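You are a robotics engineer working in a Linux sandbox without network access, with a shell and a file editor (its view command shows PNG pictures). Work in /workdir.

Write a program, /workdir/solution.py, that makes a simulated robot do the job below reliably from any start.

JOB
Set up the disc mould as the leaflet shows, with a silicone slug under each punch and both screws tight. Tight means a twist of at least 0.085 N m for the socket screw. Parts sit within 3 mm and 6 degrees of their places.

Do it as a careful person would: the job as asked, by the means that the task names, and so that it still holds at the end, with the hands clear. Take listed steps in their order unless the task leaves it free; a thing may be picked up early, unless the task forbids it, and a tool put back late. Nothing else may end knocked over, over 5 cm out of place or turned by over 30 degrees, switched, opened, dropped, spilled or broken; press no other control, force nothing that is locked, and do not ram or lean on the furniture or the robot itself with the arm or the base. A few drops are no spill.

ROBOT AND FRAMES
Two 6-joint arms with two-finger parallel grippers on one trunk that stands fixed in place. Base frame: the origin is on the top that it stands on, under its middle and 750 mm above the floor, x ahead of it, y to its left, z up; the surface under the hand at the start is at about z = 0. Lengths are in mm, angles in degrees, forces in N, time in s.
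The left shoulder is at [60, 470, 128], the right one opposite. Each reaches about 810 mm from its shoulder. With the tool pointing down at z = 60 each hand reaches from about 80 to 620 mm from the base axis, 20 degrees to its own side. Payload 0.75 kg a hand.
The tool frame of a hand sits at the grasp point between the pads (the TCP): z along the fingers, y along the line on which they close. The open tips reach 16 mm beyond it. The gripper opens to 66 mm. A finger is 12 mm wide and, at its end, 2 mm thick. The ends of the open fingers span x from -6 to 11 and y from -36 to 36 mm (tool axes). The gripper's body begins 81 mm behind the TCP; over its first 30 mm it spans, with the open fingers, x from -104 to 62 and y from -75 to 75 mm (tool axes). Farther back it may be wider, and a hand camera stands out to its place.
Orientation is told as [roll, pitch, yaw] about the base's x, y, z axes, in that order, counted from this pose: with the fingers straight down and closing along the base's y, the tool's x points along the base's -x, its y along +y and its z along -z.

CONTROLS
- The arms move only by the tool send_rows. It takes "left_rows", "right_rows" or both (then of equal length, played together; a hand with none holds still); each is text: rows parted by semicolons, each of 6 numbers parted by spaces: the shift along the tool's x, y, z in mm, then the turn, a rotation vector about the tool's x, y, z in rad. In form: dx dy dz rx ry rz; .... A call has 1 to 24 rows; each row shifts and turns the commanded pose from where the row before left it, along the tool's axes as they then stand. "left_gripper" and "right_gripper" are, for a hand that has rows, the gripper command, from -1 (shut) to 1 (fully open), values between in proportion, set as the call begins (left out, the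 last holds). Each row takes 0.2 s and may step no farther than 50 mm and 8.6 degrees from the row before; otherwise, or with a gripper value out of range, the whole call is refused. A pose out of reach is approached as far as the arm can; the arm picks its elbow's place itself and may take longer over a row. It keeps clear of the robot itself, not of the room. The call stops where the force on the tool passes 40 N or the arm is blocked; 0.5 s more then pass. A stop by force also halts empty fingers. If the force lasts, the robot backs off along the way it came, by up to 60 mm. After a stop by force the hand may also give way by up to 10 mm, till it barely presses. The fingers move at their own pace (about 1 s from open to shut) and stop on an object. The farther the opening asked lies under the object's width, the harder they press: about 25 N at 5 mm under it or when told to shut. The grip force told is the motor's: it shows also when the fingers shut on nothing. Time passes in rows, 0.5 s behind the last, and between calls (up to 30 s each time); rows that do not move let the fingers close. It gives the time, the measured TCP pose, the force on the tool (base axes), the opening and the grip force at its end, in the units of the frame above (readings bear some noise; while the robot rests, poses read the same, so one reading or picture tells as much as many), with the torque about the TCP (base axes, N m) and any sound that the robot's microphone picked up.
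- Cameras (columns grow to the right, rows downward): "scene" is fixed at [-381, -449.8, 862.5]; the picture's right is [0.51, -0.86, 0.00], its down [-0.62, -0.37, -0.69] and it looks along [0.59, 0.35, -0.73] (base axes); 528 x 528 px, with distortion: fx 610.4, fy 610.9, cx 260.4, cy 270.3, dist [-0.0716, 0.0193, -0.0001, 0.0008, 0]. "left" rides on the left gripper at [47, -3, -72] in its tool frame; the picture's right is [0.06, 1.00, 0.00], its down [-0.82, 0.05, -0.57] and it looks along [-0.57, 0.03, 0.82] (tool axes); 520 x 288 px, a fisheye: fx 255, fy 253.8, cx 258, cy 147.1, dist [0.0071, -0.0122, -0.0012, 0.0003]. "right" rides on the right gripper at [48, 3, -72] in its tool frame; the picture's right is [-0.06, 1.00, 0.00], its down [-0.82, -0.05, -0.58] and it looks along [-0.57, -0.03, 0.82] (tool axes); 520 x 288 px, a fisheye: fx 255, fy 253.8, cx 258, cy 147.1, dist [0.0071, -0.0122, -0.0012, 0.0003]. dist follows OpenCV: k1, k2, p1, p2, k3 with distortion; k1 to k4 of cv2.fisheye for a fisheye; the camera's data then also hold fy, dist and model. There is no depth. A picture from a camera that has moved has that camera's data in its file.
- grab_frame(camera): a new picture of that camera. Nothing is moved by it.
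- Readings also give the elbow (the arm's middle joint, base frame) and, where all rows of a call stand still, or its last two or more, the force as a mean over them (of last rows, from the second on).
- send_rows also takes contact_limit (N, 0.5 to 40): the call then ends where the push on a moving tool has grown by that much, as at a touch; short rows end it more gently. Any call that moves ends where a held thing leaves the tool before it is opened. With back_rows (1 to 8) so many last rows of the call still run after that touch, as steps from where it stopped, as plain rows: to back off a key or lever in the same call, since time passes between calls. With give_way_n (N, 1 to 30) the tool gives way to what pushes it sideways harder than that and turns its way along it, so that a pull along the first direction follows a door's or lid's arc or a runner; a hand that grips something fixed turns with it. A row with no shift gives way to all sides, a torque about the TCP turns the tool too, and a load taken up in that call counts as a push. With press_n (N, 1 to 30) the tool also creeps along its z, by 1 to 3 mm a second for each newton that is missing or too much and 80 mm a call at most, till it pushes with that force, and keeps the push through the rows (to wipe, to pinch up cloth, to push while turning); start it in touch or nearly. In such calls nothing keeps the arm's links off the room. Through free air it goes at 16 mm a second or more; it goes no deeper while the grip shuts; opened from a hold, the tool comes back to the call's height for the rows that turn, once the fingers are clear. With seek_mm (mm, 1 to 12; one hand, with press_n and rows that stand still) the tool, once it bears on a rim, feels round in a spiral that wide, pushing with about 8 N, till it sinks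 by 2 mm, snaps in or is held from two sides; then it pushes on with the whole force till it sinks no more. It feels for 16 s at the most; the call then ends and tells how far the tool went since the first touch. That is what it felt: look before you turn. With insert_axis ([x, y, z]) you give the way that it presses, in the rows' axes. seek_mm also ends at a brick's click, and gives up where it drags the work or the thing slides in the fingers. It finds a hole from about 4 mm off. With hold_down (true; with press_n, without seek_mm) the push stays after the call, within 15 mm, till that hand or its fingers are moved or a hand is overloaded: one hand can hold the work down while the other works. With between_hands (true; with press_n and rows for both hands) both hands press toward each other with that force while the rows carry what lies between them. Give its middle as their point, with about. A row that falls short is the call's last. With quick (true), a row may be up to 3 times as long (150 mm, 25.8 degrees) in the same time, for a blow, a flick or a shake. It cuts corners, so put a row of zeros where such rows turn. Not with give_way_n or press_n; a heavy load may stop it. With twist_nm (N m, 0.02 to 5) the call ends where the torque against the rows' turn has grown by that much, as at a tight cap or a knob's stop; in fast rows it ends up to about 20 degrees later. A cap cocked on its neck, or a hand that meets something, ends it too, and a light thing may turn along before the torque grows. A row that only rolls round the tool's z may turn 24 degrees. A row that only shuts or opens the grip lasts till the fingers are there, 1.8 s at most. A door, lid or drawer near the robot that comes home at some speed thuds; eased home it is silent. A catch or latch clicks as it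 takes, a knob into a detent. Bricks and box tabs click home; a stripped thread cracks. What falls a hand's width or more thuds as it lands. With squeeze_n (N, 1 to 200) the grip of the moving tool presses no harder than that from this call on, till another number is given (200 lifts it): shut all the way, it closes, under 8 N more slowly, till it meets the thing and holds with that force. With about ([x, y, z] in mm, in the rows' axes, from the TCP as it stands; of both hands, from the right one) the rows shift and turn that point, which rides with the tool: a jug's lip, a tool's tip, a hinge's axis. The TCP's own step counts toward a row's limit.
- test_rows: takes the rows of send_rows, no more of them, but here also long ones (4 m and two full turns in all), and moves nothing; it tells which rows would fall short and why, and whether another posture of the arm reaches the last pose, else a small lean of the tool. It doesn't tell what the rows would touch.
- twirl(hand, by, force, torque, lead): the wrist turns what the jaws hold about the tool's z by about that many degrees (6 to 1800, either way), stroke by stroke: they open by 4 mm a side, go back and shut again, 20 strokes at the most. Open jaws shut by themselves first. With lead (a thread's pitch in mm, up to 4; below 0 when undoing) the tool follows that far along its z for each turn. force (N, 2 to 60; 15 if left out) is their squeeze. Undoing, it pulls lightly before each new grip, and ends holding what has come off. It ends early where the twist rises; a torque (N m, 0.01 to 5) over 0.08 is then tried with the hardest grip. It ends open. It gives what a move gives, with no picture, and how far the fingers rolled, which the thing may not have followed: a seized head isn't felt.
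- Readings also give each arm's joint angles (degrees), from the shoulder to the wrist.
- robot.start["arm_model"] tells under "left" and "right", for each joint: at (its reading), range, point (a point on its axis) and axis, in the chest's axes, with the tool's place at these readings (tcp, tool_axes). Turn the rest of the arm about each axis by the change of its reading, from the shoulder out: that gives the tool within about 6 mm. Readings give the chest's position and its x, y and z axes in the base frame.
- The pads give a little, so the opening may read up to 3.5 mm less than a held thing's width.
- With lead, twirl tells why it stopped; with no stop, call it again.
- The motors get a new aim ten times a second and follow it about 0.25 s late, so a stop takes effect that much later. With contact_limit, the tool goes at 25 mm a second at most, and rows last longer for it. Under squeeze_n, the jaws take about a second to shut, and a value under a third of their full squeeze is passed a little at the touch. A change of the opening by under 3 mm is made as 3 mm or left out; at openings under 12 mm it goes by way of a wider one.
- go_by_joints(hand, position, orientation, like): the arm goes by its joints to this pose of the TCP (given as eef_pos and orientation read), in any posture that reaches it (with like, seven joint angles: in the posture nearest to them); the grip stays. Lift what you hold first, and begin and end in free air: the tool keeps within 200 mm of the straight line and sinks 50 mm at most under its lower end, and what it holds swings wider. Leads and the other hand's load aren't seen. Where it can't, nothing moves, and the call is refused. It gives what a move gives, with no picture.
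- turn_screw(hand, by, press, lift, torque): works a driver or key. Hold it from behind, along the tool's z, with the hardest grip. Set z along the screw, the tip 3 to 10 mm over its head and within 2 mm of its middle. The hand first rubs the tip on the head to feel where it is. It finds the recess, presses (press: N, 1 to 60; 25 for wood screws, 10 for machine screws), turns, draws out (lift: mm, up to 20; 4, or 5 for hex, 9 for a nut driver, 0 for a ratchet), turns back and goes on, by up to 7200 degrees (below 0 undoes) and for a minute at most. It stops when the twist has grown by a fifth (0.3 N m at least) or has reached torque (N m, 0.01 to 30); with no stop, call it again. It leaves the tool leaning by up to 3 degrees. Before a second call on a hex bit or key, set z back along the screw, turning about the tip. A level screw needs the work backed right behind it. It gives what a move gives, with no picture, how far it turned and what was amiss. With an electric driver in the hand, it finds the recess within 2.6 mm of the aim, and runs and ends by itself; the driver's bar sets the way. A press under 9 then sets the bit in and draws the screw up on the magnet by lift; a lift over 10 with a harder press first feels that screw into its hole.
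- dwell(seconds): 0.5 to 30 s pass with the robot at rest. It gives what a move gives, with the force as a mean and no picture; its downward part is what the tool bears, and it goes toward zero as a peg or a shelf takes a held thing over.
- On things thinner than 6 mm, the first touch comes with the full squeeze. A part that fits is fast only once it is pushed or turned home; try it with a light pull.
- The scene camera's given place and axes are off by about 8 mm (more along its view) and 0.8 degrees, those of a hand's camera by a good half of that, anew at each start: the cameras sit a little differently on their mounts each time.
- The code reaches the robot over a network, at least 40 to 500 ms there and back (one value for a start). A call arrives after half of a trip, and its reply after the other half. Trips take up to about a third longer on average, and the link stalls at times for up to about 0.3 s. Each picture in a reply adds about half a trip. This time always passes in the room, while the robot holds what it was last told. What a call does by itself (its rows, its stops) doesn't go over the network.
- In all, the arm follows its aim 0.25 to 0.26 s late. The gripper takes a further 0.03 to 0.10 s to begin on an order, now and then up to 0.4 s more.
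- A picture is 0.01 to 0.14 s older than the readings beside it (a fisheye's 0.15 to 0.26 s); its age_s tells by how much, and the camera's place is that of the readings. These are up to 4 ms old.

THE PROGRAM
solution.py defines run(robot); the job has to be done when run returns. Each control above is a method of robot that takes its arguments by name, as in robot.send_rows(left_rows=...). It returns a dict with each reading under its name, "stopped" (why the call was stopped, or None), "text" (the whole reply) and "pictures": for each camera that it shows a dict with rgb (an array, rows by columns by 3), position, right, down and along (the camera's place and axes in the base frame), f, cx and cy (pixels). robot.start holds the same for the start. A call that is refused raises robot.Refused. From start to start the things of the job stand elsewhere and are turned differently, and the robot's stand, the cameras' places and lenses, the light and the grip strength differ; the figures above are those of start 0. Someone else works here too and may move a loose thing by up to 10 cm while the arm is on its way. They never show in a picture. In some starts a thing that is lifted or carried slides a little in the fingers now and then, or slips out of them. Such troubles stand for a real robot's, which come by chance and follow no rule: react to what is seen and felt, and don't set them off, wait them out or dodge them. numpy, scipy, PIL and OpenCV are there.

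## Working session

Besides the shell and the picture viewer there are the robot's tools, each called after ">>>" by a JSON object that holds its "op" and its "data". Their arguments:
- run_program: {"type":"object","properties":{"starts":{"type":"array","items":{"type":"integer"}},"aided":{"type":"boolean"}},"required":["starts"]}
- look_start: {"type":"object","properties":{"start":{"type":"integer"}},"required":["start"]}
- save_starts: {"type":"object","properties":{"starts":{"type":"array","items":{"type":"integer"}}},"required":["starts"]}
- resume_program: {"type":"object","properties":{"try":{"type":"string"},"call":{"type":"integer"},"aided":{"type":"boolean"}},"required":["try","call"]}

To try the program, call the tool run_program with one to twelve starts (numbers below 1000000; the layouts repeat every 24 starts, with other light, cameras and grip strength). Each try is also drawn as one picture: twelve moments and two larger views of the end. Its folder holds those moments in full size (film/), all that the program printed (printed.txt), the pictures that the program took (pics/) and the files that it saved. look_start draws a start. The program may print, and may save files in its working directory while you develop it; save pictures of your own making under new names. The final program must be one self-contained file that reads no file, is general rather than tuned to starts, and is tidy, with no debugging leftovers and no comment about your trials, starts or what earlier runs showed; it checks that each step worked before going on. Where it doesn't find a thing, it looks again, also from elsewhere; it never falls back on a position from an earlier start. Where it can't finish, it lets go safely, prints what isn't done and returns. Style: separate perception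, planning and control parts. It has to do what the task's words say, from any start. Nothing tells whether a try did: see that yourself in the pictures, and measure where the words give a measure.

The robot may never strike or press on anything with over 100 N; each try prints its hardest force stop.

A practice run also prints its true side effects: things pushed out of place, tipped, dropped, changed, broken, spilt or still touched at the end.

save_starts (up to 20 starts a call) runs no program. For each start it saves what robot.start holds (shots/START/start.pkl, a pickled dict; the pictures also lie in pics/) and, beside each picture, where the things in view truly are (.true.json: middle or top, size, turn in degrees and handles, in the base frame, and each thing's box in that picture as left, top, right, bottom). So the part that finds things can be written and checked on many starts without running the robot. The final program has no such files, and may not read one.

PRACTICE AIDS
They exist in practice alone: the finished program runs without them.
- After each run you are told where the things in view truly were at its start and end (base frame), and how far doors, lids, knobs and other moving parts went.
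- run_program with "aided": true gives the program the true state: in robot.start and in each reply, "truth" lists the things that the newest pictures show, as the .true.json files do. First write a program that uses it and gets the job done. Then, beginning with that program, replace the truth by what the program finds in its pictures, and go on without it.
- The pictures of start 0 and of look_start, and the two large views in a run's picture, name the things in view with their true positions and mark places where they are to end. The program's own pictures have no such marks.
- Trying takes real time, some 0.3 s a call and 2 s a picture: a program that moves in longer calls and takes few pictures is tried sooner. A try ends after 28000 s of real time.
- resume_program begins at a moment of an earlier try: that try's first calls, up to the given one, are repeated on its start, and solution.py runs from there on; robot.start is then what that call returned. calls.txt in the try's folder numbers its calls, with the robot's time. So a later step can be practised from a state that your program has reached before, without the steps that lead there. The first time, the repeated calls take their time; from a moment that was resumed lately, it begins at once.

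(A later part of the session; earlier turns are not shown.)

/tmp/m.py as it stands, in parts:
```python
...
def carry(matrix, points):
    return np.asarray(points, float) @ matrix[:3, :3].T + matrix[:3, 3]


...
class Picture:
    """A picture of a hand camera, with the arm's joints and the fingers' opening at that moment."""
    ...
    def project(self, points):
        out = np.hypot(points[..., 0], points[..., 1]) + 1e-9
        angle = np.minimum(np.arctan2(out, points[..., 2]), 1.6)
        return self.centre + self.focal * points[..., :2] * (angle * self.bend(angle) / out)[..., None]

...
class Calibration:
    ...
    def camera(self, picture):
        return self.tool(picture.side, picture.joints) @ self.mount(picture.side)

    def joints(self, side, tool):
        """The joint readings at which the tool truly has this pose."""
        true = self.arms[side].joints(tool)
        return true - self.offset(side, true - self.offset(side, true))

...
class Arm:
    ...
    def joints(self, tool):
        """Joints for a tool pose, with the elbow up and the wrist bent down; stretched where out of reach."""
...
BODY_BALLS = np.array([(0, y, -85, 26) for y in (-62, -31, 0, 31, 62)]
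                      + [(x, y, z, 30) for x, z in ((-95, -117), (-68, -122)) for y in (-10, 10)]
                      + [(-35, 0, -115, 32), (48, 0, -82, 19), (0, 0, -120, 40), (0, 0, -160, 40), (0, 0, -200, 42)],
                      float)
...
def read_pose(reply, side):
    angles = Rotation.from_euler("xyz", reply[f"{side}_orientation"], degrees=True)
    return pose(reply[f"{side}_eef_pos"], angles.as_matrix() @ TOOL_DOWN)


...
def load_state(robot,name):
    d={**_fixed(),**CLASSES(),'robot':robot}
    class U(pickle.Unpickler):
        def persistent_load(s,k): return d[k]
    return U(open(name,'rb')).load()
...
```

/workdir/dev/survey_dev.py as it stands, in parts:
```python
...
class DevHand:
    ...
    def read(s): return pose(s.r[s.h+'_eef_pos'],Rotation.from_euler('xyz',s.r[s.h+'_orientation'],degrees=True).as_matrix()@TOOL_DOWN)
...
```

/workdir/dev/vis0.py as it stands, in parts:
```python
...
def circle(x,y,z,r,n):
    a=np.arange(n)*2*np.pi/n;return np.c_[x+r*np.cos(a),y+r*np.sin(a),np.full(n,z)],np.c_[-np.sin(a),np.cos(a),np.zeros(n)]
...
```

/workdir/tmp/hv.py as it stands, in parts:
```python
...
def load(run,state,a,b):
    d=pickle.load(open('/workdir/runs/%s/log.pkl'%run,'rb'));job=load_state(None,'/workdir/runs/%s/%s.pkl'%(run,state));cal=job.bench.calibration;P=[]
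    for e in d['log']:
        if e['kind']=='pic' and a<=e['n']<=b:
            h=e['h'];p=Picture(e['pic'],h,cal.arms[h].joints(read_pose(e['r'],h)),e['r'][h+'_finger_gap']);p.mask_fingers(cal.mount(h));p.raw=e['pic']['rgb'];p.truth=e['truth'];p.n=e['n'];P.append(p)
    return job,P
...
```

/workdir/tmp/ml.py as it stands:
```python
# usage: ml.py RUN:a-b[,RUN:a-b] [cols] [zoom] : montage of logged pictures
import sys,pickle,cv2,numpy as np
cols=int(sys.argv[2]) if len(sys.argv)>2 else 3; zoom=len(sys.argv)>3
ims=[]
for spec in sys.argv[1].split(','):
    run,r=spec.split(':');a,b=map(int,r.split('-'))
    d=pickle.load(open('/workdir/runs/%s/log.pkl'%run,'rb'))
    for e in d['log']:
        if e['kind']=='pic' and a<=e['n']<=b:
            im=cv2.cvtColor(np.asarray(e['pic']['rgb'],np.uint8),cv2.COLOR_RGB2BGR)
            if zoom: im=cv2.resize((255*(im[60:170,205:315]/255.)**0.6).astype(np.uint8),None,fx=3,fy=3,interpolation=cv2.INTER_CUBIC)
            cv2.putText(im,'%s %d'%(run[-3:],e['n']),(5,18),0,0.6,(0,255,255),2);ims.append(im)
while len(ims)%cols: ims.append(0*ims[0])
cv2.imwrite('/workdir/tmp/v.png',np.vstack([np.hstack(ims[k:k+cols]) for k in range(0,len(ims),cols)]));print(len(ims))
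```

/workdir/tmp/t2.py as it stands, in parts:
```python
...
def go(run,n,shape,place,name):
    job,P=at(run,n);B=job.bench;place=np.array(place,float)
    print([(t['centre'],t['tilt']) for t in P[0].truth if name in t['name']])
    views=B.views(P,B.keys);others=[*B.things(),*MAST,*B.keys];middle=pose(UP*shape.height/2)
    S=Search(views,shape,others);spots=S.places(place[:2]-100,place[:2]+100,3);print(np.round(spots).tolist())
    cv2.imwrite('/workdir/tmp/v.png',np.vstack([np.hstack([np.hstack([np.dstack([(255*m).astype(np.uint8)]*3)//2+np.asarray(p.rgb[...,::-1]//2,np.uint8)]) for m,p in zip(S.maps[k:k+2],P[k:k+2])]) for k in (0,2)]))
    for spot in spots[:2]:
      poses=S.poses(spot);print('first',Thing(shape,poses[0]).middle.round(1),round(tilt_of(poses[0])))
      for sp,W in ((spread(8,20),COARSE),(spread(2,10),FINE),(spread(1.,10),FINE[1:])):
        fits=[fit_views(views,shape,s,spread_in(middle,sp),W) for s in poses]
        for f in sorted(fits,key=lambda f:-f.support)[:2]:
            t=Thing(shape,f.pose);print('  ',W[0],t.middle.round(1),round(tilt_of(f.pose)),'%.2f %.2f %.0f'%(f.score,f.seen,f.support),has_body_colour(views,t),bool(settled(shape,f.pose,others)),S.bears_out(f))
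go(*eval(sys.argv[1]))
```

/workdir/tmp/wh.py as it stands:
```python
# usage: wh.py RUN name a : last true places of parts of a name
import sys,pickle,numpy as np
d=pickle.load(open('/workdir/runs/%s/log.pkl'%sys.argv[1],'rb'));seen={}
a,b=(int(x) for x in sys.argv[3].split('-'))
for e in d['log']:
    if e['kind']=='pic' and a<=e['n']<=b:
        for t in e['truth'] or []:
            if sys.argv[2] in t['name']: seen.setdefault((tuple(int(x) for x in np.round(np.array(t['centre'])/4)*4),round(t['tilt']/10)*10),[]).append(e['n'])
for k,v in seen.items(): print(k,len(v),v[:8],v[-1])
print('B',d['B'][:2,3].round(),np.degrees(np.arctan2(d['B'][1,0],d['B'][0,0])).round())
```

View /workdir/tmp/v.png

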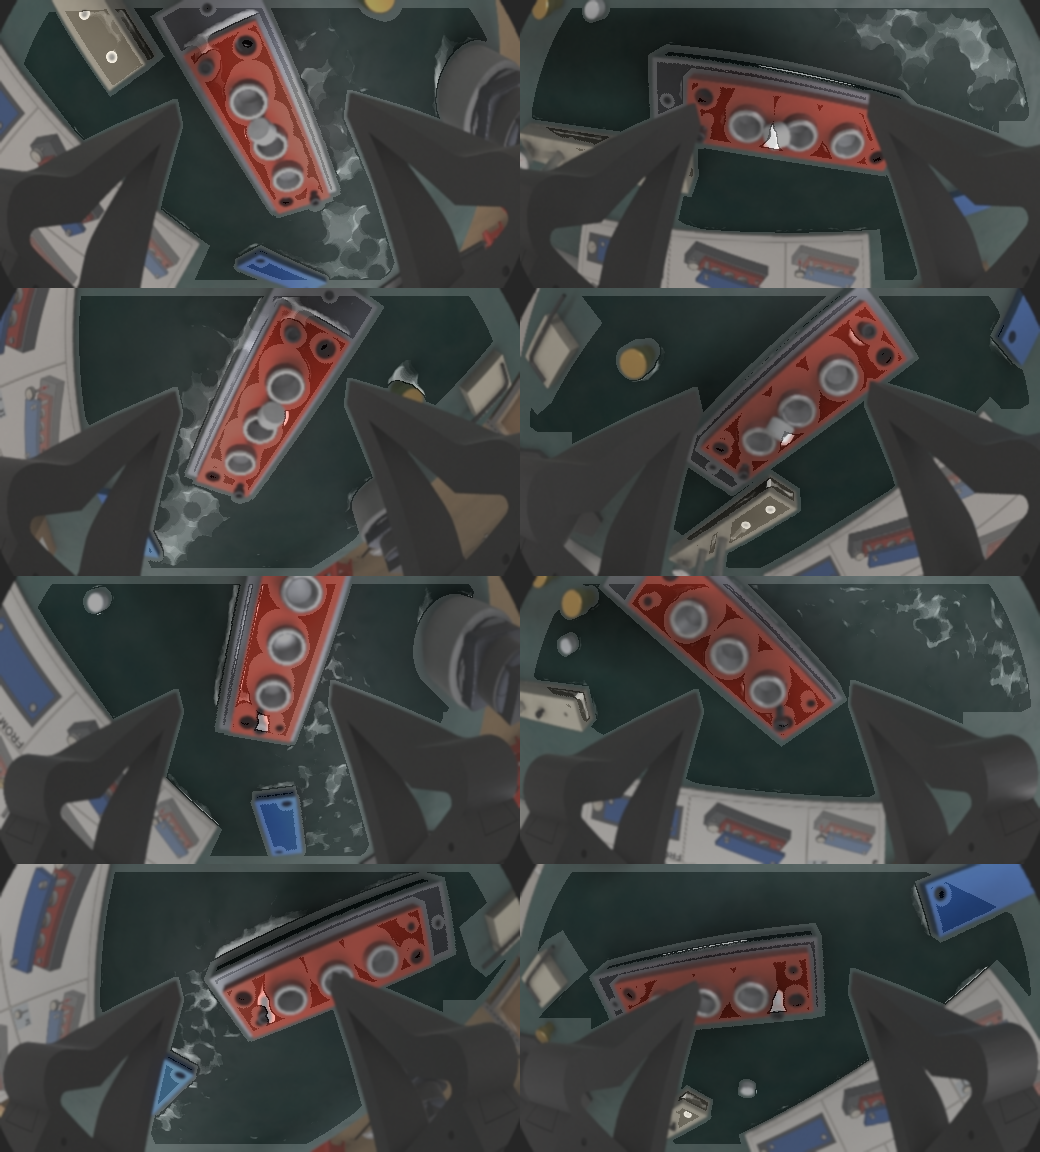

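```bash
cd /workdir; sed -i 's/spots\[:2\]/spots[int(sys.argv[2]):][:1]/; s/has_body_colour(views,t)/round(float(share_in(views,carry(t.pose,axis_of(shape)),{SCREW:"dark",SLUG:"white",PUNCH:"brass"}[shape])),2),[[p.sample(p.project(carry(inv(v.camera)@t.pose,axis_of(shape)))).mean(0).round().astype(int).tolist() for v,p in zip(views,P)]]/' tmp/t2.py;  python tmp/t2.py "('049_start125',492,SLUG,(214,-64,126),'slug')" 2; python tmp/t2.py "('049_start129',443,SCREW,(203,-20,126),'screw')" 0; sed -n 1,60p src/24_find.py
```

```text
[([145.0, -238.0, 6.0], 0), ([213.0, -71.0, 53.0], 53), ([213.0, -19.0, 36.0], 0)]
[[249.0, -96.0, 9.0], [116.0, -127.0, 10.0], [216.0, -71.0, 53.0]]
first [218.7 -75.4  48.8] 52
   7.0 [214.3 -69.6  52.8] 59 0.72 3.59 55 1.0 [[[[191, 192, 194]], [[226, 226, 226]], [[166, 167, 168]], [[192, 195, 197]]]] True False
   7.0 [214.3 -69.6  52.8] 59 0.72 3.55 54 1.0 [[[[191, 192, 194]], [[226, 226, 226]], [[166, 167, 168]], [[192, 194, 197]]]] True False
   3.0 [218.5 -72.9  45.9] 31 0.55 2.51 14 0.89 [[[[171, 167, 169]], [[174, 175, 177]], [[150, 118, 115]], [[195, 197, 200]]]] True False
   3.0 [217.6 -71.8  47.1] 155 0.54 2.54 13 0.95 [[[[175, 176, 178]], [[181, 182, 183]], [[157, 149, 149]], [[195, 197, 200]]]] True False
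   2.0 [218.3 -73.2  47.8] 27 0.49 2.96 7 0.92 [[[[172, 171, 174]], [[173, 174, 176]], [[151, 133, 131]], [[193, 196, 199]]]] True False
   2.0 [216.8 -71.3  47.9] 67 0.49 2.82 6 0.98 [[[[179, 180, 182]], [[204, 204, 205]], [[161, 159, 160]], [[194, 197, 199]]]] True False
[([206.0, -21.0, 53.0], 0)]
[[202.0, -19.0, 52.0], [236.0, -36.0, 4.0], [210.0, 16.0, 5.0]]
first [201.2 -21.4  50.8] 19
   7.0 [202.  -21.6  52.2] 1 0.75 3.07 51 0.36 [[[[39, 30, 34]], [[32, 26, 29]], [[38, 27, 30]], [[42, 36, 40]]]] True False
   7.0 [202.  -21.6  52.1] 1 0.74 3.07 50 0.36 [[[[39, 30, 33]], [[32, 26, 29]], [[38, 27, 30]], [[42, 36, 40]]]] True False
   3.0 [202.  -21.6  52. ] 1 0.74 3.06 48 0.39 [[[[39, 30, 33]], [[31, 26, 29]], [[38, 27, 29]], [[42, 36, 39]]]] True False
   3.0 [202.  -21.7  52. ] 1 0.73 3.06 48 0.38 [[[[39, 30, 33]], [[31, 25, 29]], [[38, 27, 29]], [[42, 36, 39]]]] True False
   2.0 [202.  -21.7  51.9] 1 0.74 3.06 49 0.4 [[[[39, 30, 33]], [[31, 26, 29]], [[38, 27, 29]], [[42, 36, 39]]]] True False
   2.0 [202.  -21.6  51.9] 1 0.73 3.07 48 0.4 [[[[39, 30, 33]], [[32, 26, 29]], [[38, 27, 29]], [[42, 36, 40]]]] True False


# ======================================================================================================
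# Perception: finding things anywhere in a picture
# ======================================================================================================

BENCH_LOW, BENCH_HIGH = np.array([-130.0, -560.0]), np.array([520.0, 560.0])


def tints(rgb):
    """Red against green, blue against green (both logarithmic), and green."""
    logs = np.log(np.maximum(rgb, 0) + 8)
    return logs[..., 0] - logs[..., 1], logs[..., 2] - logs[..., 1], rgb[..., 1]


def has_colour(rgb, colour):
    red, blue, green = tints(rgb)
    neutral = (np.abs(red) < 0.13) & (np.abs(blue) < 0.16)
    mat = (red < -0.09) & (blue < 0.1)
    return {"mat": mat,
            "mat or its sheen": mat | ((red < 0.03) & (np.abs(blue) < 0.16) & (green < 140)),
            "steel": neutral & (green > 45),
            "white": neutral & (green > 115),
            "red": red > 0.3,
            "blue": (red < -0.25) & (blue > 0.08),
            "brass": (red > -0.06) & ((blue < -0.25) | (green > 200)),
            "beige": (red > -0.06) & (red < 0.3) & (blue < 0.0) & (green > 70),
            "dark": neutral & (green < 60),
            "black": (np.abs(red) < 0.25) & (np.abs(blue) < 0.3)}[colour]


class Overhead:
    """A picture redrawn as a map of one level over the bench. Rows run along x and columns along y."""

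    def __init__(self, picture, camera, level, cell):
        reach = 1.7 * (camera[2, 3] - level)
        low, high = np.maximum(camera[:2, 3] - reach, BENCH_LOW), np.minimum(camera[:2, 3] + reach, BENCH_HIGH)
        x, y = np.meshgrid(*[np.arange(a, max(b, a + 20), cell) for a, b in zip(low, high)], indexing="ij")
        self.eye, self.cell, self.points = camera[:3, 3], cell, np.dstack([x, y, np.full(x.shape, level)])
        pixels = picture.project(carry(inv(camera), self.points))
        self.rgb = picture.sample(pixels)
        self.valid = picture.shows(pixels) & (norm(self.points[..., :2] - camera[:2, 3], axis=2) < reach)

    def edge_field(self, blur):
        """Edges as vectors of doubled angle and of length up to one, so that light and dark may be either way."""
        along_x, along_y = (cv2.Sobel(self.rgb, -1, *order, scale=0.125) for order in ((0, 1), (1, 0)))
        xx, xy, yy = ((a * b).sum(2) for a, b in ((along_x, along_x), (along_x, along_y), (along_y, along_y)))
        weight = cv2.erode(self.valid.astype(np.float32), np.ones((3, 3))) / (xx + yy + 6.0 ** 2)
        return [cv2.GaussianBlur(part * weight, (0, 0), blur) for part in (xx - yy, 2 * xy)]

    def peaks(self, values, least, count):
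        """The cells of the highest local maxima."""
        cells = np.argwhere((values > least) & (values == cv2.dilate(values, np.ones((7, 7)))))
        return sorted(map(tuple, cells), key=lambda cell: -values[cell])[:count]

    def matches(self, shape, count, blur=0.7):
        """The upright poses at which the edges of the shape's top match best."""
        field_parts, valid = self.edge_field(blur), self.valid.astype(np.float32)
        points, tangents = shape.top_edges()
        half = int(norm(points[:, :2], axis=1).max() / self.cell) + 2
```

```bash
cd /workdir; F='grep -v -E "group|target|peck| gap | held | sunk [0-9]|centred|cands"'; sed -n 72,166p runs/049_start127/notes.txt | grep -v -E "group|target|peck| gap |centred|cands" | cut -c1-190; python tmp/wh.py 049_start127 insert 153-533
```

```text
 168 TROUBLE Trouble the insert is not home 
 168 == set in the insert at (-12.0, 0.0) recover
 170 == set in the insert at (-12.0, 0.0) 
 185 astray []
 185 near insert [152. -74. 118.] 4 None
 214 suspects insert [[164.0, 402.0, 13.0], [189.0, 460.0, 14.0], [233.0, 545.0, 15.0], [199.0, 559.0, 13.0], [147.0, -79.0, 12.0], [270.0, 546.0, 15.0], [178.0, 503.0, 14.0], [133.0, 383.0,
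 227 astray []
 227 near insert [164. 402.  13.] 4 None
 240 astray []
 240 near insert [189. 460.  14.] 4 None
 266 suspects insert [[137.0, -63.0, 24.0], [312.0, -384.0, 29.0], [163.0, -36.0, 16.0], [315.0, -328.0, 27.0], [191.0, -80.0, 15.0], [128.0, -29.0, 15.0], [158.0, -93.0, 54.0], [41.0, -32.0
 279 astray []
 279 near insert [ 312. -384.   29.] 4 None
 292 astray []
 292 near insert [ 315. -328.   27.] 4 None
 315 suspects insert [[160.0, 411.0, 14.0], [146.0, -82.0, 14.0], [246.0, 539.0, 13.0], [189.0, 480.0, 14.0], [136.0, 381.0, 14.0], [171.0, 448.0, 16.0], [137.0, -47.0, 35.0], [210.0, 547.0,
 328 astray []
 328 near insert [246. 539.  13.] 4 None
 341 astray []
 341 near insert [210. 547.  15.] 4 None
 341  take insert left 0 300 24.5 42.5 look [20.58 97.25  0.  ] 0
 346   spare insert 0.75 1.00 [-1.54  0.56 -0.18 -0.23 -0.27  0.  ]
 348   spare insert 0.76 1.00 [ 0.27  0.15 -0.21 -0.25 -0.09  0.  ]
 357   shut 24.2 29.4 [-0.89 -1.5  -0.04]
 359   held 0.66 0.78 [-0.22  0.12  0.22 -0.63 -0.46  0.02] slid 0.66 [-0.29  0.12  0.36 -0.79 -0.42  0.06] 24.2 
 362   held 0.69 0.77 [-0.16  0.    0.12 -0.56 -0.12  0.  ] slid 0.69 [-0.2   0.    0.2  -0.66 -0.12  0.  ] 24.2 
 364   held 0.73 0.76 [-0.07  0.01 -0.17  0.36  0.53  0.  ] slid 0.73 [-0.05  0.02 -0.22  0.4   0.51  0.01] 24.2 
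 373   held 0.40 0.78 [ 0.35  0.01 -0.03 -0.82  2.97  0.  ] slid 0.70 [-0.52  0.03 -2.24 -0.05  8.72  0.02] 23.9 
 385   held 0.35 0.77 [-0.49 -0.22  0.31 -0.37  1.2  -0.04] slid 0.66 [-0.53  0.05 -2.35 -0.06  9.03  0.02] 23.9 
 385 TROUBLE Askew the insert lies askew in the hand 
 385 == set in the insert at (-12.0, 0.0) recover
 387  put down [ 40. 160.   0.] 0 1
 396      sunk 1.2 lag 4.0 16.9
 399 == set in the insert at (-12.0, 0.0) 
 402   judge 0.25 0.82 [-0.43  0.25  0.49 -0.34 -0.61  0.  ]
 405   judge 0.30 0.52 [-0.5   0.79 -2.14 -0.7  -0.54 -0.  ]
 408   judge 0.37 0.81 [-0.58 -0.26  0.86  0.14 -0.14 -0.  ]
 411   judge 0.36 0.83 [ 0.24 -0.15  2.63  0.05  0.04 -0.  ]
 411   cocked [(0.38, 0.51, [0.9, 0.8, -6.0, -8.2, -1.7, 0.0]), (0.35, 0.77, [1.8, -0.7, 13.9, -3.4, 12.4, 0.0]), (0.4, 0.82, [-1.2, -0.5, 3.2, 2.0, 0.7, 0.0]), (0.38, 0.84, [0.8, -0.8, 4.5,
 411 TROUBLE Trouble the insert is not home 
 411 == set in the insert at (-12.0, 0.0) recover
 413 == set in the insert at (-12.0, 0.0) 
 440 suspects insert [[164.0, 402.0, 13.0], [193.0, 463.0, 14.0], [231.0, 541.0, 13.0], [147.0, -80.0, 12.0], [199.0, 559.0, 13.0], [268.0, 549.0, 14.0], [166.0, 437.0, 13.0], [183.0, 500.0,
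 453 astray []
 453 near insert [164. 402.  13.] 4 None
 466 astray []
 466 near insert [193. 463.  14.] 4 None
 492 suspects insert [[137.0, -63.0, 24.0], [312.0, -384.0, 29.0], [163.0, -36.0, 16.0], [315.0, -328.0, 27.0], [162.0, -89.0, 30.0], [204.0, -73.0, 14.0], [128.0, -29.0, 15.0], [38.0, -42.0
 505 astray ['0.57 3.4 65']
 505 near insert [204. -73.  14.] 4 (array([141.7 , -66.55,  38.19]), 70)
 507  take insert left -48 180 24.5 42.5 look [157.56 -76.34  31.5 ] 70
 511   spare insert 0.63 1.00 [ 0.28 -0.02 -0.13  0.14  0.23 -0.3 ]
 513   spare insert 0.65 1.00 [ 0.61 -0.05  0.1   0.13  0.21  0.31]
 516   shut 23.9 28.9 [-0.73 -0.12 -0.07]
 518   held 0.68 0.79 [ 0.21  0.06 -0.18  0.27  0.13  0.4 ] slid 0.69 [ 0.45  0.11 -0.55  0.4   0.33  0.58] 23.9 
 518 TROUBLE Askew this grasp of the insert does not suit its seat 
 518 == set in the insert at (-12.0, 0.0) recover
 520  put down [340. 360.   0.] 0 -48
 523 TROUBLE Trouble the left arm was stopped in row 7 (left hand): the force on the tool passed its limit at 47 N (the readings are from after the stop); the commanded pose is now the measu
 523 == set in the insert at (-12.0, 0.0) recover
 525 == set in the insert at (-12.0, 0.0) 
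 526   held 0.80 0.79 [ 0.26  0.11 -0.3   0.03  0.45 -0.08] slid 0.81 [ 0.43  0.13 -0.57  0.12  0.61 -0.16] 23.9 
 526 TROUBLE Askew this grasp of the insert does not suit its seat 
 526 == set in the insert at (-12.0, 0.0) recover
 528  put down [340. 360.   0.] 0 -48
 530 TROUBLE Trouble the left arm was stopped in row 5 (left hand): the force on the tool passed its limit at 40 N (the readings are from after the stop); the commanded pose is now the measu
 530 == set in the insert at (-12.0, 0.0) recover
 532 == set in the insert at (-12.0, 0.0) 
 533   held 0.80 0.79 [ 0.26  0.1  -0.21  0.15  0.4   0.15] slid 0.80 [ 0.41  0.12 -0.43  0.26  0.53  0.18] 23.9 
 533 TROUBLE Askew this grasp of the insert does not suit its seat 
 533 END this grasp of the insert does not suit its seat
((16, 96, 20), 0) 57 [159, 162, 165, 168, 175, 178, 181, 185] 348
((128, -104, 32), 0) 99 [159, 162, 165, 168, 175, 178, 181, 185] 533
((136, -68, 40), 60) 59 [159, 162, 165, 168, 175, 178, 181, 185] 362
((12, 96, 60), 0) 1 [359] 359
((148, -72, 72), 0) 1 [362] 362
((152, -76, 72), 0) 1 [364] 364
((136, -68, 40), 70) 37 [364, 373, 385, 402, 405, 408, 411, 419] 513
((148, -76, 72), 10) 2 [373, 385] 385
((32, 160, 20), 0) 37 [402, 405, 408, 411, 419, 422, 425, 428] 533
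((136, -68, 72), 70) 1 [518] 518
((340, 368, 128), 10) 1 [526] 526
((344, 368, 136), 0) 1 [533] 533
B [143. -82.] -121.0
```

```bash
cd /workdir; sed -n 799,1130p runs/049_start128/notes.txt | grep -v -E "group|target|peck| gap | held | sunk [0-9]|centred|cands" | cut -c1-190; python tmp/wh.py 049_start128 punch 1314-1940 | tail -22;python tmp/wh.py 049_start128 slug 1314-1940 | tail -22
```

```text
1329 TROUBLE Trouble the punch is not home 
1329 == set in the punch at (-12.0, 0.0) recover
1331 == set in the punch at (-12.0, 0.0) 
1346 astray []
1346 near punch [162.  38. 131.] 4 None
1375 suspects punch [[367.0, -47.0, 13.0], [296.0, -293.0, 29.0], [295.0, -352.0, 26.0], [160.0, -89.0, 15.0], [44.0, -46.0, 12.0], [346.0, -75.0, 59.0], [195.0, -85.0, 12.0], [391.0, -22.0,
1388 astray ['0.68 4.0 108']
1388 near punch [367. -47.  13.] 4 (array([367.8 , -37.44,  11.38]), 76)
1388  take punch right 16 240 23.9 41.9 look [  96.55 -268.63    0.  ] 0
1393   spare punch 0.66 1.00 [ 0.87 -0.43  0.22  0.1   0.15 -0.  ]
1395   spare punch 0.63 1.00 [ 0.02  0.1   0.33  0.05  0.1  -0.  ]
1402   shut 23.8 21.0 [-0.73  0.86 -0.95]
1623 TROUBLE Askew the punch does not go in 
1623 == set in the punch at (-12.0, 0.0) recover
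1625  put down [ 160. -140.    0.] 0 10
1635 == set in the punch at (-12.0, 0.0) 
1638   judge 0.30 1.00 [-0.7   0.1   2.88  0.01 -0.5  -0.  ]
1641   judge 0.42 0.86 [-0.47 -0.07 -0.84  0.1  -0.3   0.  ]
1644   judge 0.30 0.87 [-0.33  0.34  0.35 -0.24 -0.09 -0.  ]
1647   judge 0.30 1.00 [ 0.33 -0.2  -1.48  0.15  0.1   0.  ]
1647   cocked [(0.3, 1.0, [0.2, -0.2, 2.9, 4.6, 6.2, 0.0]), (0.47, 0.9, [-0.1, -1.6, 7.0, 9.9, -2.6, 0.0]), (0.45, 0.88, [-1.3, 0.9, -4.6, -5.2, 0.3, 0.0]), (0.3, 1.0, [0.8, 0.5, -7.6, -2.5,
1647 TROUBLE Trouble the punch is not home 
1647 == set in the punch at (-12.0, 0.0) recover
1649 == set in the punch at (-12.0, 0.0) 
1649  take punch right 8 75 23.9 41.9 look [ 159.35 -138.38    0.  ] 0
1653   spare punch 0.72 1.00 [ 0.44 -0.08  0.12  0.03  0.01 -0.  ]
1655   spare punch 0.75 1.00 [ 0.02  0.23  0.06 -0.03  0.06 -0.  ]
1661   shut 23.8 20.9 [ 0.02 -0.22 -0.89]
1697   sunk to 44.9
1703   judge 0.85 1.00 [-0.02 -0.03  3.93 -0.05 -0.06 -0.  ]
1706   judge 0.76 0.85 [-0.26 -0.05  6.23  0.19 -0.11 -0.  ]
1709   judge 0.82 0.87 [-0.44 -0.    4.58  0.09 -0.51 -0.  ]
1712   judge 0.85 1.00 [ 0.19  0.19  5.16 -0.2   0.17 -0.  ]
1712   cocked [(0.93, 1.0, [-3.6, 1.0, 3.1, 1.8, 6.8, 0.0]), (0.79, 0.85, [-0.1, 0.0, 7.1, 1.3, -0.2, 0.0]), (0.85, 0.86, [0.5, 0.4, 5.0, 0.7, -2.4, -0.0]), (0.9, 1.0, [0.1, 0.3, 6.7, -0.6, 
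1712  take punch right 8 75 23.9 41.9  [164.1   39.82  47.11] 0
1723   shut 23.8 20.7 [-0.26 -1.29 -1.93]
1724 TROUBLE Trouble the punch is not home 
1724 == set in the punch at (-12.0, 0.0) recover
1726 == set in the punch at (-12.0, 0.0) 
1763   sunk to 44.7
1769   judge 0.76 1.00 [-0.6  -0.01  5.23 -0.22 -0.51 -0.  ]
1772   judge 0.75 0.86 [-0.58 -0.05  6.56  0.24 -0.45 -0.  ]
1775   judge 0.80 0.86 [-0.77  0.18  5.23 -0.02 -0.68  0.  ]
1778   judge 0.80 1.00 [-0.46  0.26  5.08 -0.12 -0.24 -0.  ]
1778   cocked [(0.91, 1.0, [-4.5, 1.9, 2.8, 2.8, 6.1, -0.0]), (0.8, 0.86, [-0.0, 0.4, 7.2, 1.9, -1.6, 0.0]), (0.83, 0.86, [-0.3, 0.4, 5.2, 0.5, -2.0, -0.0]), (0.82, 1.0, [0.1, 0.5, 6.6, -0.2
1778  take punch right 8 75 23.9 41.9  [164.35  41.62  46.75] 0
1789   shut 23.8 20.7 [-0.64  0.9   0.49]
1790 TROUBLE Trouble the punch is not home 
1790 == set in the punch at (-12.0, 0.0) recover
1792 == set in the punch at (-12.0, 0.0) 
((368, -36, 12), 80) 81 [1320, 1323, 1326, 1329, 1336, 1339, 1342, 1346] 1924
((164, 76, 56), 0) 81 [1320, 1323, 1326, 1329, 1336, 1339, 1342, 1346] 1924
((100, -268, 16), 0) 22 [1320, 1323, 1326, 1329, 1336, 1339, 1342, 1346] 1395
((100, -264, 56), 0) 1 [1404] 1404
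((164, 40, 88), 0) 5 [1408, 1666, 1730, 1846, 1892] 1892
((164, 40, 72), 0) 12 [1410, 1423, 1452, 1471, 1503, 1535, 1553, 1573] 1894
((164, 40, 68), 0) 6 [1440, 1485, 1611, 1683, 1732, 1747] 1747
((164, 36, 68), 0) 1 [1519] 1519
((168, 40, 72), 0) 1 [1593] 1593
((160, -140, 16), 0) 6 [1638, 1641, 1644, 1647, 1653, 1655] 1655
((160, -140, 56), 0) 1 [1663] 1663
((164, 40, 60), 0) 17 [1703, 1706, 1709, 1712, 1769, 1772, 1775, 1778] 1924
((164, 40, 128), 0) 2 [1727, 1793] 1793
((168, 40, 88), 0) 1 [1796] 1796
((164, 44, 128), 0) 1 [1843] 1843
((168, 40, 60), 0) 4 [1870, 1873, 1876, 1879] 1879
((168, 40, 128), 0) 1 [1889] 1889
B [164.  28.] -88.0
((164, 76, 36), 0) 77 [1320, 1323, 1326, 1329, 1336, 1339, 1342, 1346] 1894
((164, 40, 40), 90) 81 [1320, 1323, 1326, 1329, 1336, 1339, 1342, 1346] 1924
((168, 4, 36), 0) 81 [1320, 1323, 1326, 1329, 1336, 1339, 1342, 1346] 1924
((160, 76, 36), 0) 4 [1915, 1918, 1921, 1924] 1924
B [164.  28.] -88.0
```

```bash
cd /workdir; sed -n '935,1070p;1119,1400p' runs/049_start130/notes.txt | grep -v -E "group|target|peck| gap | held | sunk [0-9]|centred|cands|== |judge|cocked" | cut -c1-150 | head -90; python tmp/wh.py 049_start130 pillar 1531-1840 | tail -22;python tmp/wh.py 049_start130 thermo 1935-3000 | tail; python tmp/ml.py 049_start127:419-434,049_start130:1540-1619 4
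```

```text
1531 TROUBLE Trouble DROP lift 
1551   spare pillar 0.25 0.71 [-0.65  0.07  0.   -0.11  0.04 -0.  ]
1551   spare pillar 0.18 0.71 [ 3.22 -0.07  0.03  0.01  0.16 -0.  ]
1551   spare pillar 0.28 0.71 [ 0.57 -2.17  0.05 -0.    0.11  0.  ]
1551   spare pillar 0.13 0.71 [ 0.12 -0.15 -0.01 -0.02  0.03  0.  ]
1551 gleam 0.54 [ 384.97 -302.72    5.85]
1551 near pillar [ 281. -318.  139.] 4 (array([ 384.97, -302.72,    5.85]), 90)
1551  take pillar right 0 15 11.7 29.7 look [ 283.05 -371.22    4.  ] 0
1555   spare pillar 0.76 0.71 [-0.81 -0.08 -0.03  0.   -0.    0.  ]
1557   spare pillar 0.73 0.71 [ 0.05 -0.18 -0.01 -0.09 -0.03  0.  ]
1564   shut 10.8 32.8 [0.88 0.56 1.13]
1593   sunk to 9.9
1597  take pillar right -120 180 11.7 29.7 look [ 403.58 -337.73    5.85] 90
1602 gleam 0.46 [ 388.01 -309.22    5.85]
1604 gleam 0.47 [ 384.5  -301.97    5.85]
1619 TROUBLE Trouble the fingers do not get to the pillar 
1621  take pillar right 136 0 11.7 29.7 look [ 403.58 -337.73    5.85] 90
1626 gleam 0.39 [ 385.89 -303.92    5.85]
1628 gleam 0.38 [ 381.87 -297.45    5.85]
1643 TROUBLE Trouble the fingers do not get to the pillar 
1645  take pillar right -120 180 11.7 29.7 look [ 403.58 -337.73    5.85] 90
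1650 gleam 0.46 [ 388.01 -309.22    5.85]
1652 gleam 0.47 [ 384.5  -301.97    5.85]
1659 TROUBLE Trouble the right arm was stopped in row 1 (right hand): the force on the tool passed its limit at 40 N (the readings are from after the 
1661  take pillar right 136 0 11.7 29.7 look [ 403.58 -337.73    5.85] 90
1666 gleam 0.39 [ 386.95 -306.04    5.85]
1668 gleam 0.38 [ 381.81 -297.47    5.85]
1683 TROUBLE Trouble the fingers do not get to the pillar 
1685  take pillar right 112 -12 11.7 20.7 look [ 403.58 -337.73    5.85] 90
1689 gleam 0.47 [ 382.71 -299.68    5.85]
1691 gleam 0.47 [ 382.21 -298.89    5.85]
1706 TROUBLE Trouble the fingers do not get to the pillar 
1708  take pillar right -104 156 11.7 20.7 look [ 403.58 -337.73    5.85] 90
1713 gleam 0.52 [ 388.01 -310.28    5.85]
1715 gleam 0.52 [ 385.12 -304.33    5.85]
1718 TROUBLE Trouble the right arm was stopped in row 1 (right hand): the force on the tool passed its limit at 40 N (the readings are from after the 
1720  take pillar right -105 192 11.7 29.7 look [ 403.58 -337.73    5.85] 90
1724 gleam 0.34 [ 386.95 -300.74    5.85]
1726 gleam 0.36 [ 388.25 -301.6     5.85]
1741 TROUBLE Trouble the fingers do not get to the pillar 
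1743  take pillar right -90 168 11.7 29.7 look [ 403.58 -337.73    5.85] 90
1747 gleam 0.37 [ 389.07 -303.92    5.85]
1749 gleam 0.38 [ 390.71 -306.73    5.85]
1758   shut 10.8 32.8 [1.42 0.56 3.01]
1760 TROUBLE Askew this grasp of the pillar does not suit its seat 
1762  put down [  79.65 -140.      5.85] 90 -87
1771      sunk -0.5 lag 1.5 10.3
1774  take pillar right -40 180 11.7 29.7 look [  79.14 -138.37    5.85] 90
1778 gleam 0.47 [  39.35 -135.67    5.85]
1780 gleam 0.42 [  38.27 -136.87    5.85]
1785   shut 10.8 33.5 [-0.19  0.2  -1.56]
1823      sunk -7.1 lag -1.9 -1.4
1823   sunk to 3.4
1839 TROUBLE Trouble the pillar is not home 
1839 END the pillar is not home
1843  take press plate left 0 180 50.0 66.0 look [273.9  193.53   0.  ] 0
1950 TROUBLE Trouble the thermometer is not home 
1968 astray ['0.71 3.8 131']
1968 near thermometer [ 171. -119.  127.] 4 (array([ 184.69, -202.37,   23.25]), 180)
1968  take thermometer right -128 15 29.2 47.2 look [ 184.69 -202.37   46.5 ] 180
1972   spare thermometer 0.53 1.00 [ 3.82 -1.72 -0.34 -0.07 -0.08  0.  ]
1972 TROUBLE Absent the thermometer is not where it was 
1990 astray ['0.74 4.0 157']
1990 near thermometer [ 185. -202.   23.] 4 (array([ 184.77, -202.82,   23.25]), 180)
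1990  take thermometer right -128 240 29.2 47.2 look [ 184.77 -202.82   46.5 ] 180
1995   spare thermometer 0.69 1.00 [-1.03  1.35  0.56  0.22  0.13  0.  ]
1995 TROUBLE Absent the thermometer is not where it was 
2013 astray ['0.75 4.0 159']
2013 near thermometer [ 185. -203.   23.] 4 (array([ 184.65, -202.73,   23.25]), 180)
2037   spare thermometer 0.38 1.00 [ 2.26  0.54 -0.02  0.    0.01  0.  ]
2037   spare thermometer 0.27 0.76 [-2.   -1.25 -0.01 -0.   -0.02 -0.  ]
2037 suspects thermometer [[186.0, -202.0, 20.0], [145.0, -114.0, 34.0], [195.0, -101.0, 11.0], [284.0, -370.0, 27.0], [155.0, -78.0, 13.0], [211.0, -
2050   spare thermometer 0.17 1.00 [-2.71  0.36 -0.03 -0.01 -0.02  0.  ]
2050   spare thermometer 0.24 0.51 [-2.33 -0.42 -0.02  0.01 -0.    0.  ]
2050   spare thermometer 0.09 1.00 [-1.22  2.92  0.   -0.03 -0.01 -0.  ]
2050   spare thermometer 0.14 0.75 [ 0.07 -0.02 -0.    0.01  0.01 -0.  ]
2050 astray []
2050 near thermometer [ 284. -370.   27.] 4 None
2063 astray []
2063 near thermometer [211. -23.   9.] 4 None
2092 suspects thermometer [[157.0, 399.0, 14.0], [256.0, 549.0, 9.0], [212.0, 546.0, 12.0], [188.0, 464.0, 8.0], [453.0, 308.0, 43.0], [294.0, 540.0, 
2105 astray []
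2105 near thermometer [157. 399.  14.] 4 None
2118 astray []
2118 near thermometer [256. 549.   9.] 4 None
2142   spare thermometer 0.29 1.00 [ 1.59  0.46 -0.01 -0.03  0.01  0.  ]
2142   spare thermometer 0.22 0.86 [-0.91 -0.39 -0.02  0.02  0.01  0.  ]
2142   spare thermometer 0.25 0.75 [ 0.18  1.08 -0.03 -0.02 -0.    0.  ]
2142 suspects thermometer [[187.0, -207.0, 20.0], [145.0, -111.0, 29.0], [284.0, -372.0, 27.0], [194.0, -111.0, 8.0], [277.0, -323.0, 27.0], [43.0, -5
2156   spare thermometer 0.24 0.76 [ 0.84 -0.14  0.02  0.04  0.05  0.  ]
((384, -300, 8), 90) 22 [1540, 1543, 1547, 1551, 1555, 1557, 1566, 1569] 1715
((284, -372, 44), 0) 6 [1540, 1543, 1547, 1551, 1555, 1557] 1557
((284, -372, 88), 0) 1 [1566] 1566
((184, 52, 104), 0) 1 [1569] 1569
((184, 56, 88), 0) 1 [1571] 1571
((184, 52, 48), 0) 28 [1597, 1602, 1604, 1626, 1628, 1650, 1652, 1666] 1839
((388, -296, 8), 90) 4 [1724, 1726, 1747, 1749] 1749
((388, -300, 48), 90) 1 [1760] 1760
((36, -136, 8), 90) 2 [1778, 1780] 1780
((36, -136, 48), 90) 1 [1787] 1787
((152, -84, 104), 180) 1 [1790] 1790
((152, -84, 96), 180) 1 [1792] 1792
((152, -92, 48), 90) 5 [1827, 1830, 1833, 1836, 1839] 1839
B [167. -26.] -94.0
((184, -204, 24), 180) 167 [1941, 1944, 1947, 1950, 1958, 1961, 1964, 1968] 2506
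B [167. -26.] -94.0
20
```

View /workdir/runs/049_start127/film.png

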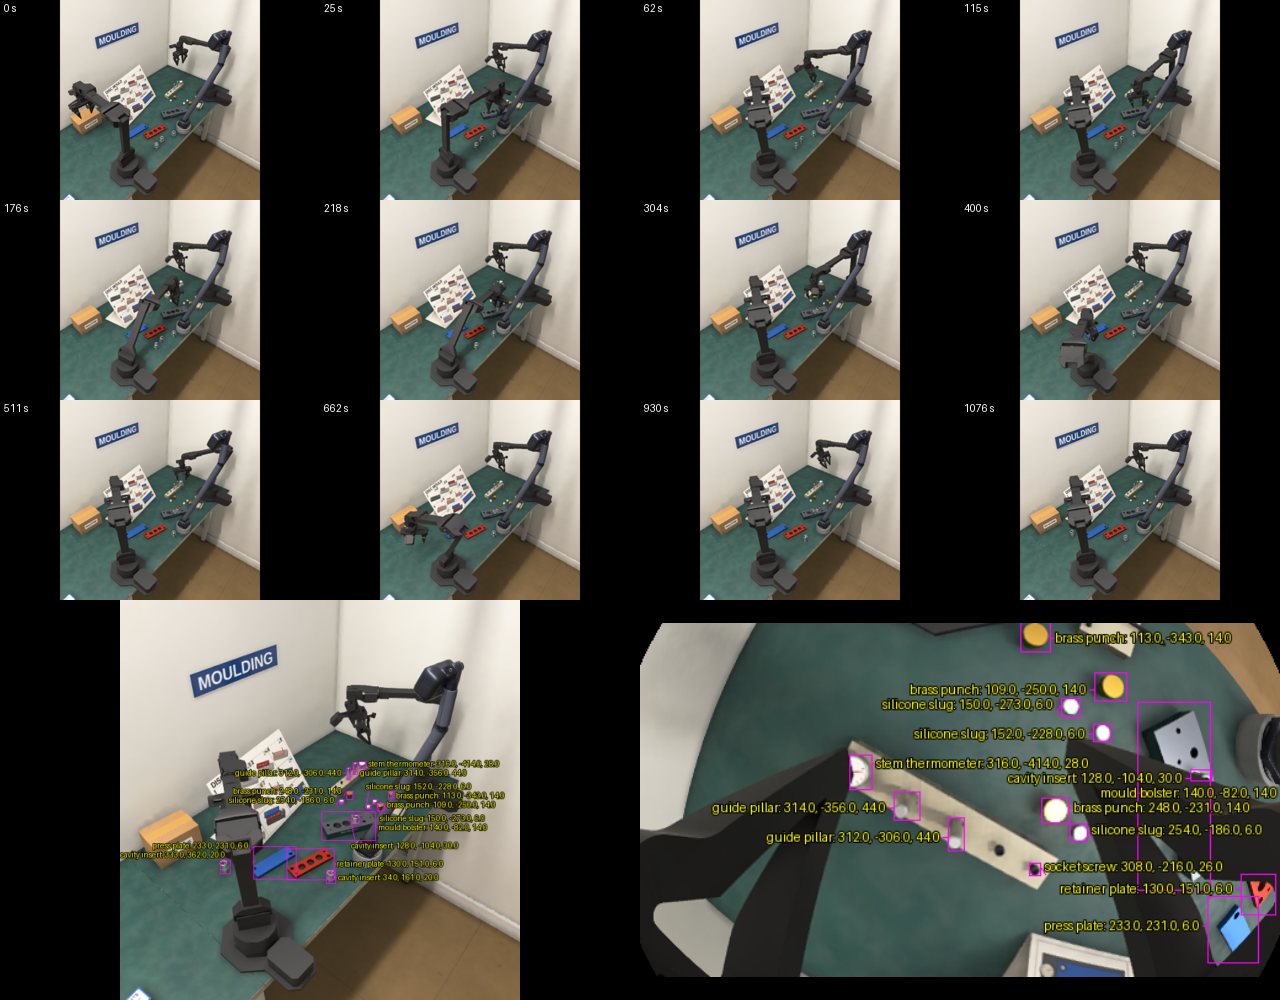

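```bash
cd /workdir; ls runs/049_start127/film | head -3; python - <<'E'
import cv2,glob,numpy as np
fs=[sorted(glob.glob(d+'/film/*'))[0] for d in sorted(glob.glob('runs/048_*'))+sorted(glob.glob('runs/049_*'))]
ims=[]
for f in fs:
    im=cv2.imread(f);h,w=im.shape[:2];im=cv2.resize(im[int(h*.25):int(h*.95)],(220,190),interpolation=cv2.INTER_AREA);cv2.putText(im,f.split('/')[1][-3:],(3,14),0,.5,(0,0,255),2);ims.append(im)
cv2.imwrite('tmp/v.png',np.vstack([np.hstack(ims[k:k+6]) for k in range(0,24,6)]))
E
```

```text
00_0s.png
01_25s.png
02_62s.png
```

View /workdir/tmp/v.png

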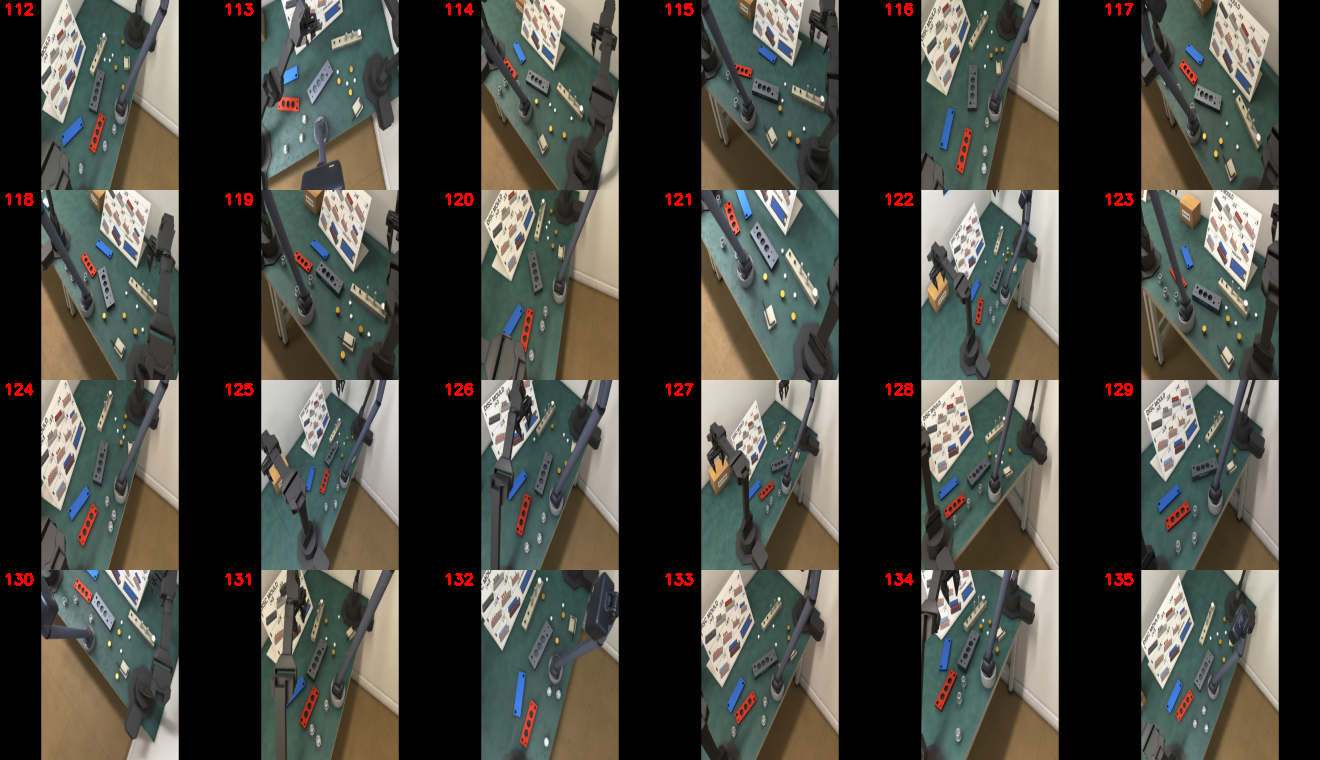

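```bash
cd /workdir; cat > tmp/t3.py <<'E'
exec(open('/workdir/tmp/as.py').read())
ims=[]
for run in ('049_start127','049_start125','049_start130'):
    r='/workdir/runs/'+run;d=pickle.load(open(r+'/log.pkl','rb'));job=load_state(None,glob.glob(r+'/state1_*')[0]);cal=job.bench.calibration
    E=[e for e in d['log'] if e['kind']=='pic' and e['h']=='left'][:8]
    for e in (E[4],E[5]):
        p=Picture(e['pic'],'left',cal.arms['left'].joints(read_pose(e['r'],'left')),66);im=cv2.cvtColor(np.asarray(e['pic']['rgb'],np.uint8),cv2.COLOR_RGB2BGR)
        C=np.array([(435,290,0),(435,480,0),(435,480,110),(435,290,110),(435,290,0),(600,290,0),(600,290,110),(435,290,110)],float)
        pts=np.vstack([np.linspace(a,b,25) for a,b in zip(C,C[1:])])
        for px in p.project(carry(inv(cal.camera(p)),pts)): cv2.circle(im,tuple(map(int,px)),1,(0,0,255),-1)
        ims.append(im)
cv2.imwrite('/workdir/tmp/v.png',np.vstack([np.hstack(ims[k:k+2]) for k in range(0,6,2)]))
d=pickle.load(open('/workdir/runs/049_start127/log.pkl','rb'))
for e in d['log']:
    if e['n'] in (523,530) and e['kind']!='pic':
        T=read_pose(e['r'],'left');b=carry(T,BODY_BALLS[:,:3]);print(T[:3,3],np.c_[b,BODY_BALLS[:,3]][np.argsort(-b[:,0])[:6]].round())
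E
python tmp/t3.py
```

```text
[348.4 369.8 100.3] [[479. 445. 113.  30.]
 [472. 444. 239.  42.]
 [468. 461. 114.  30.]
 [467. 435. 136.  30.]
 [456. 452. 137.  30.]
 [447. 429. 212.  40.]]
[350.  370.1 104.5] [[483. 441. 115.  30.]
 [475. 446. 241.  42.]
 [472. 458. 115.  30.]
 [470. 433. 138.  30.]
 [460. 450. 138.  30.]
 [450. 431. 214.  40.]]
```

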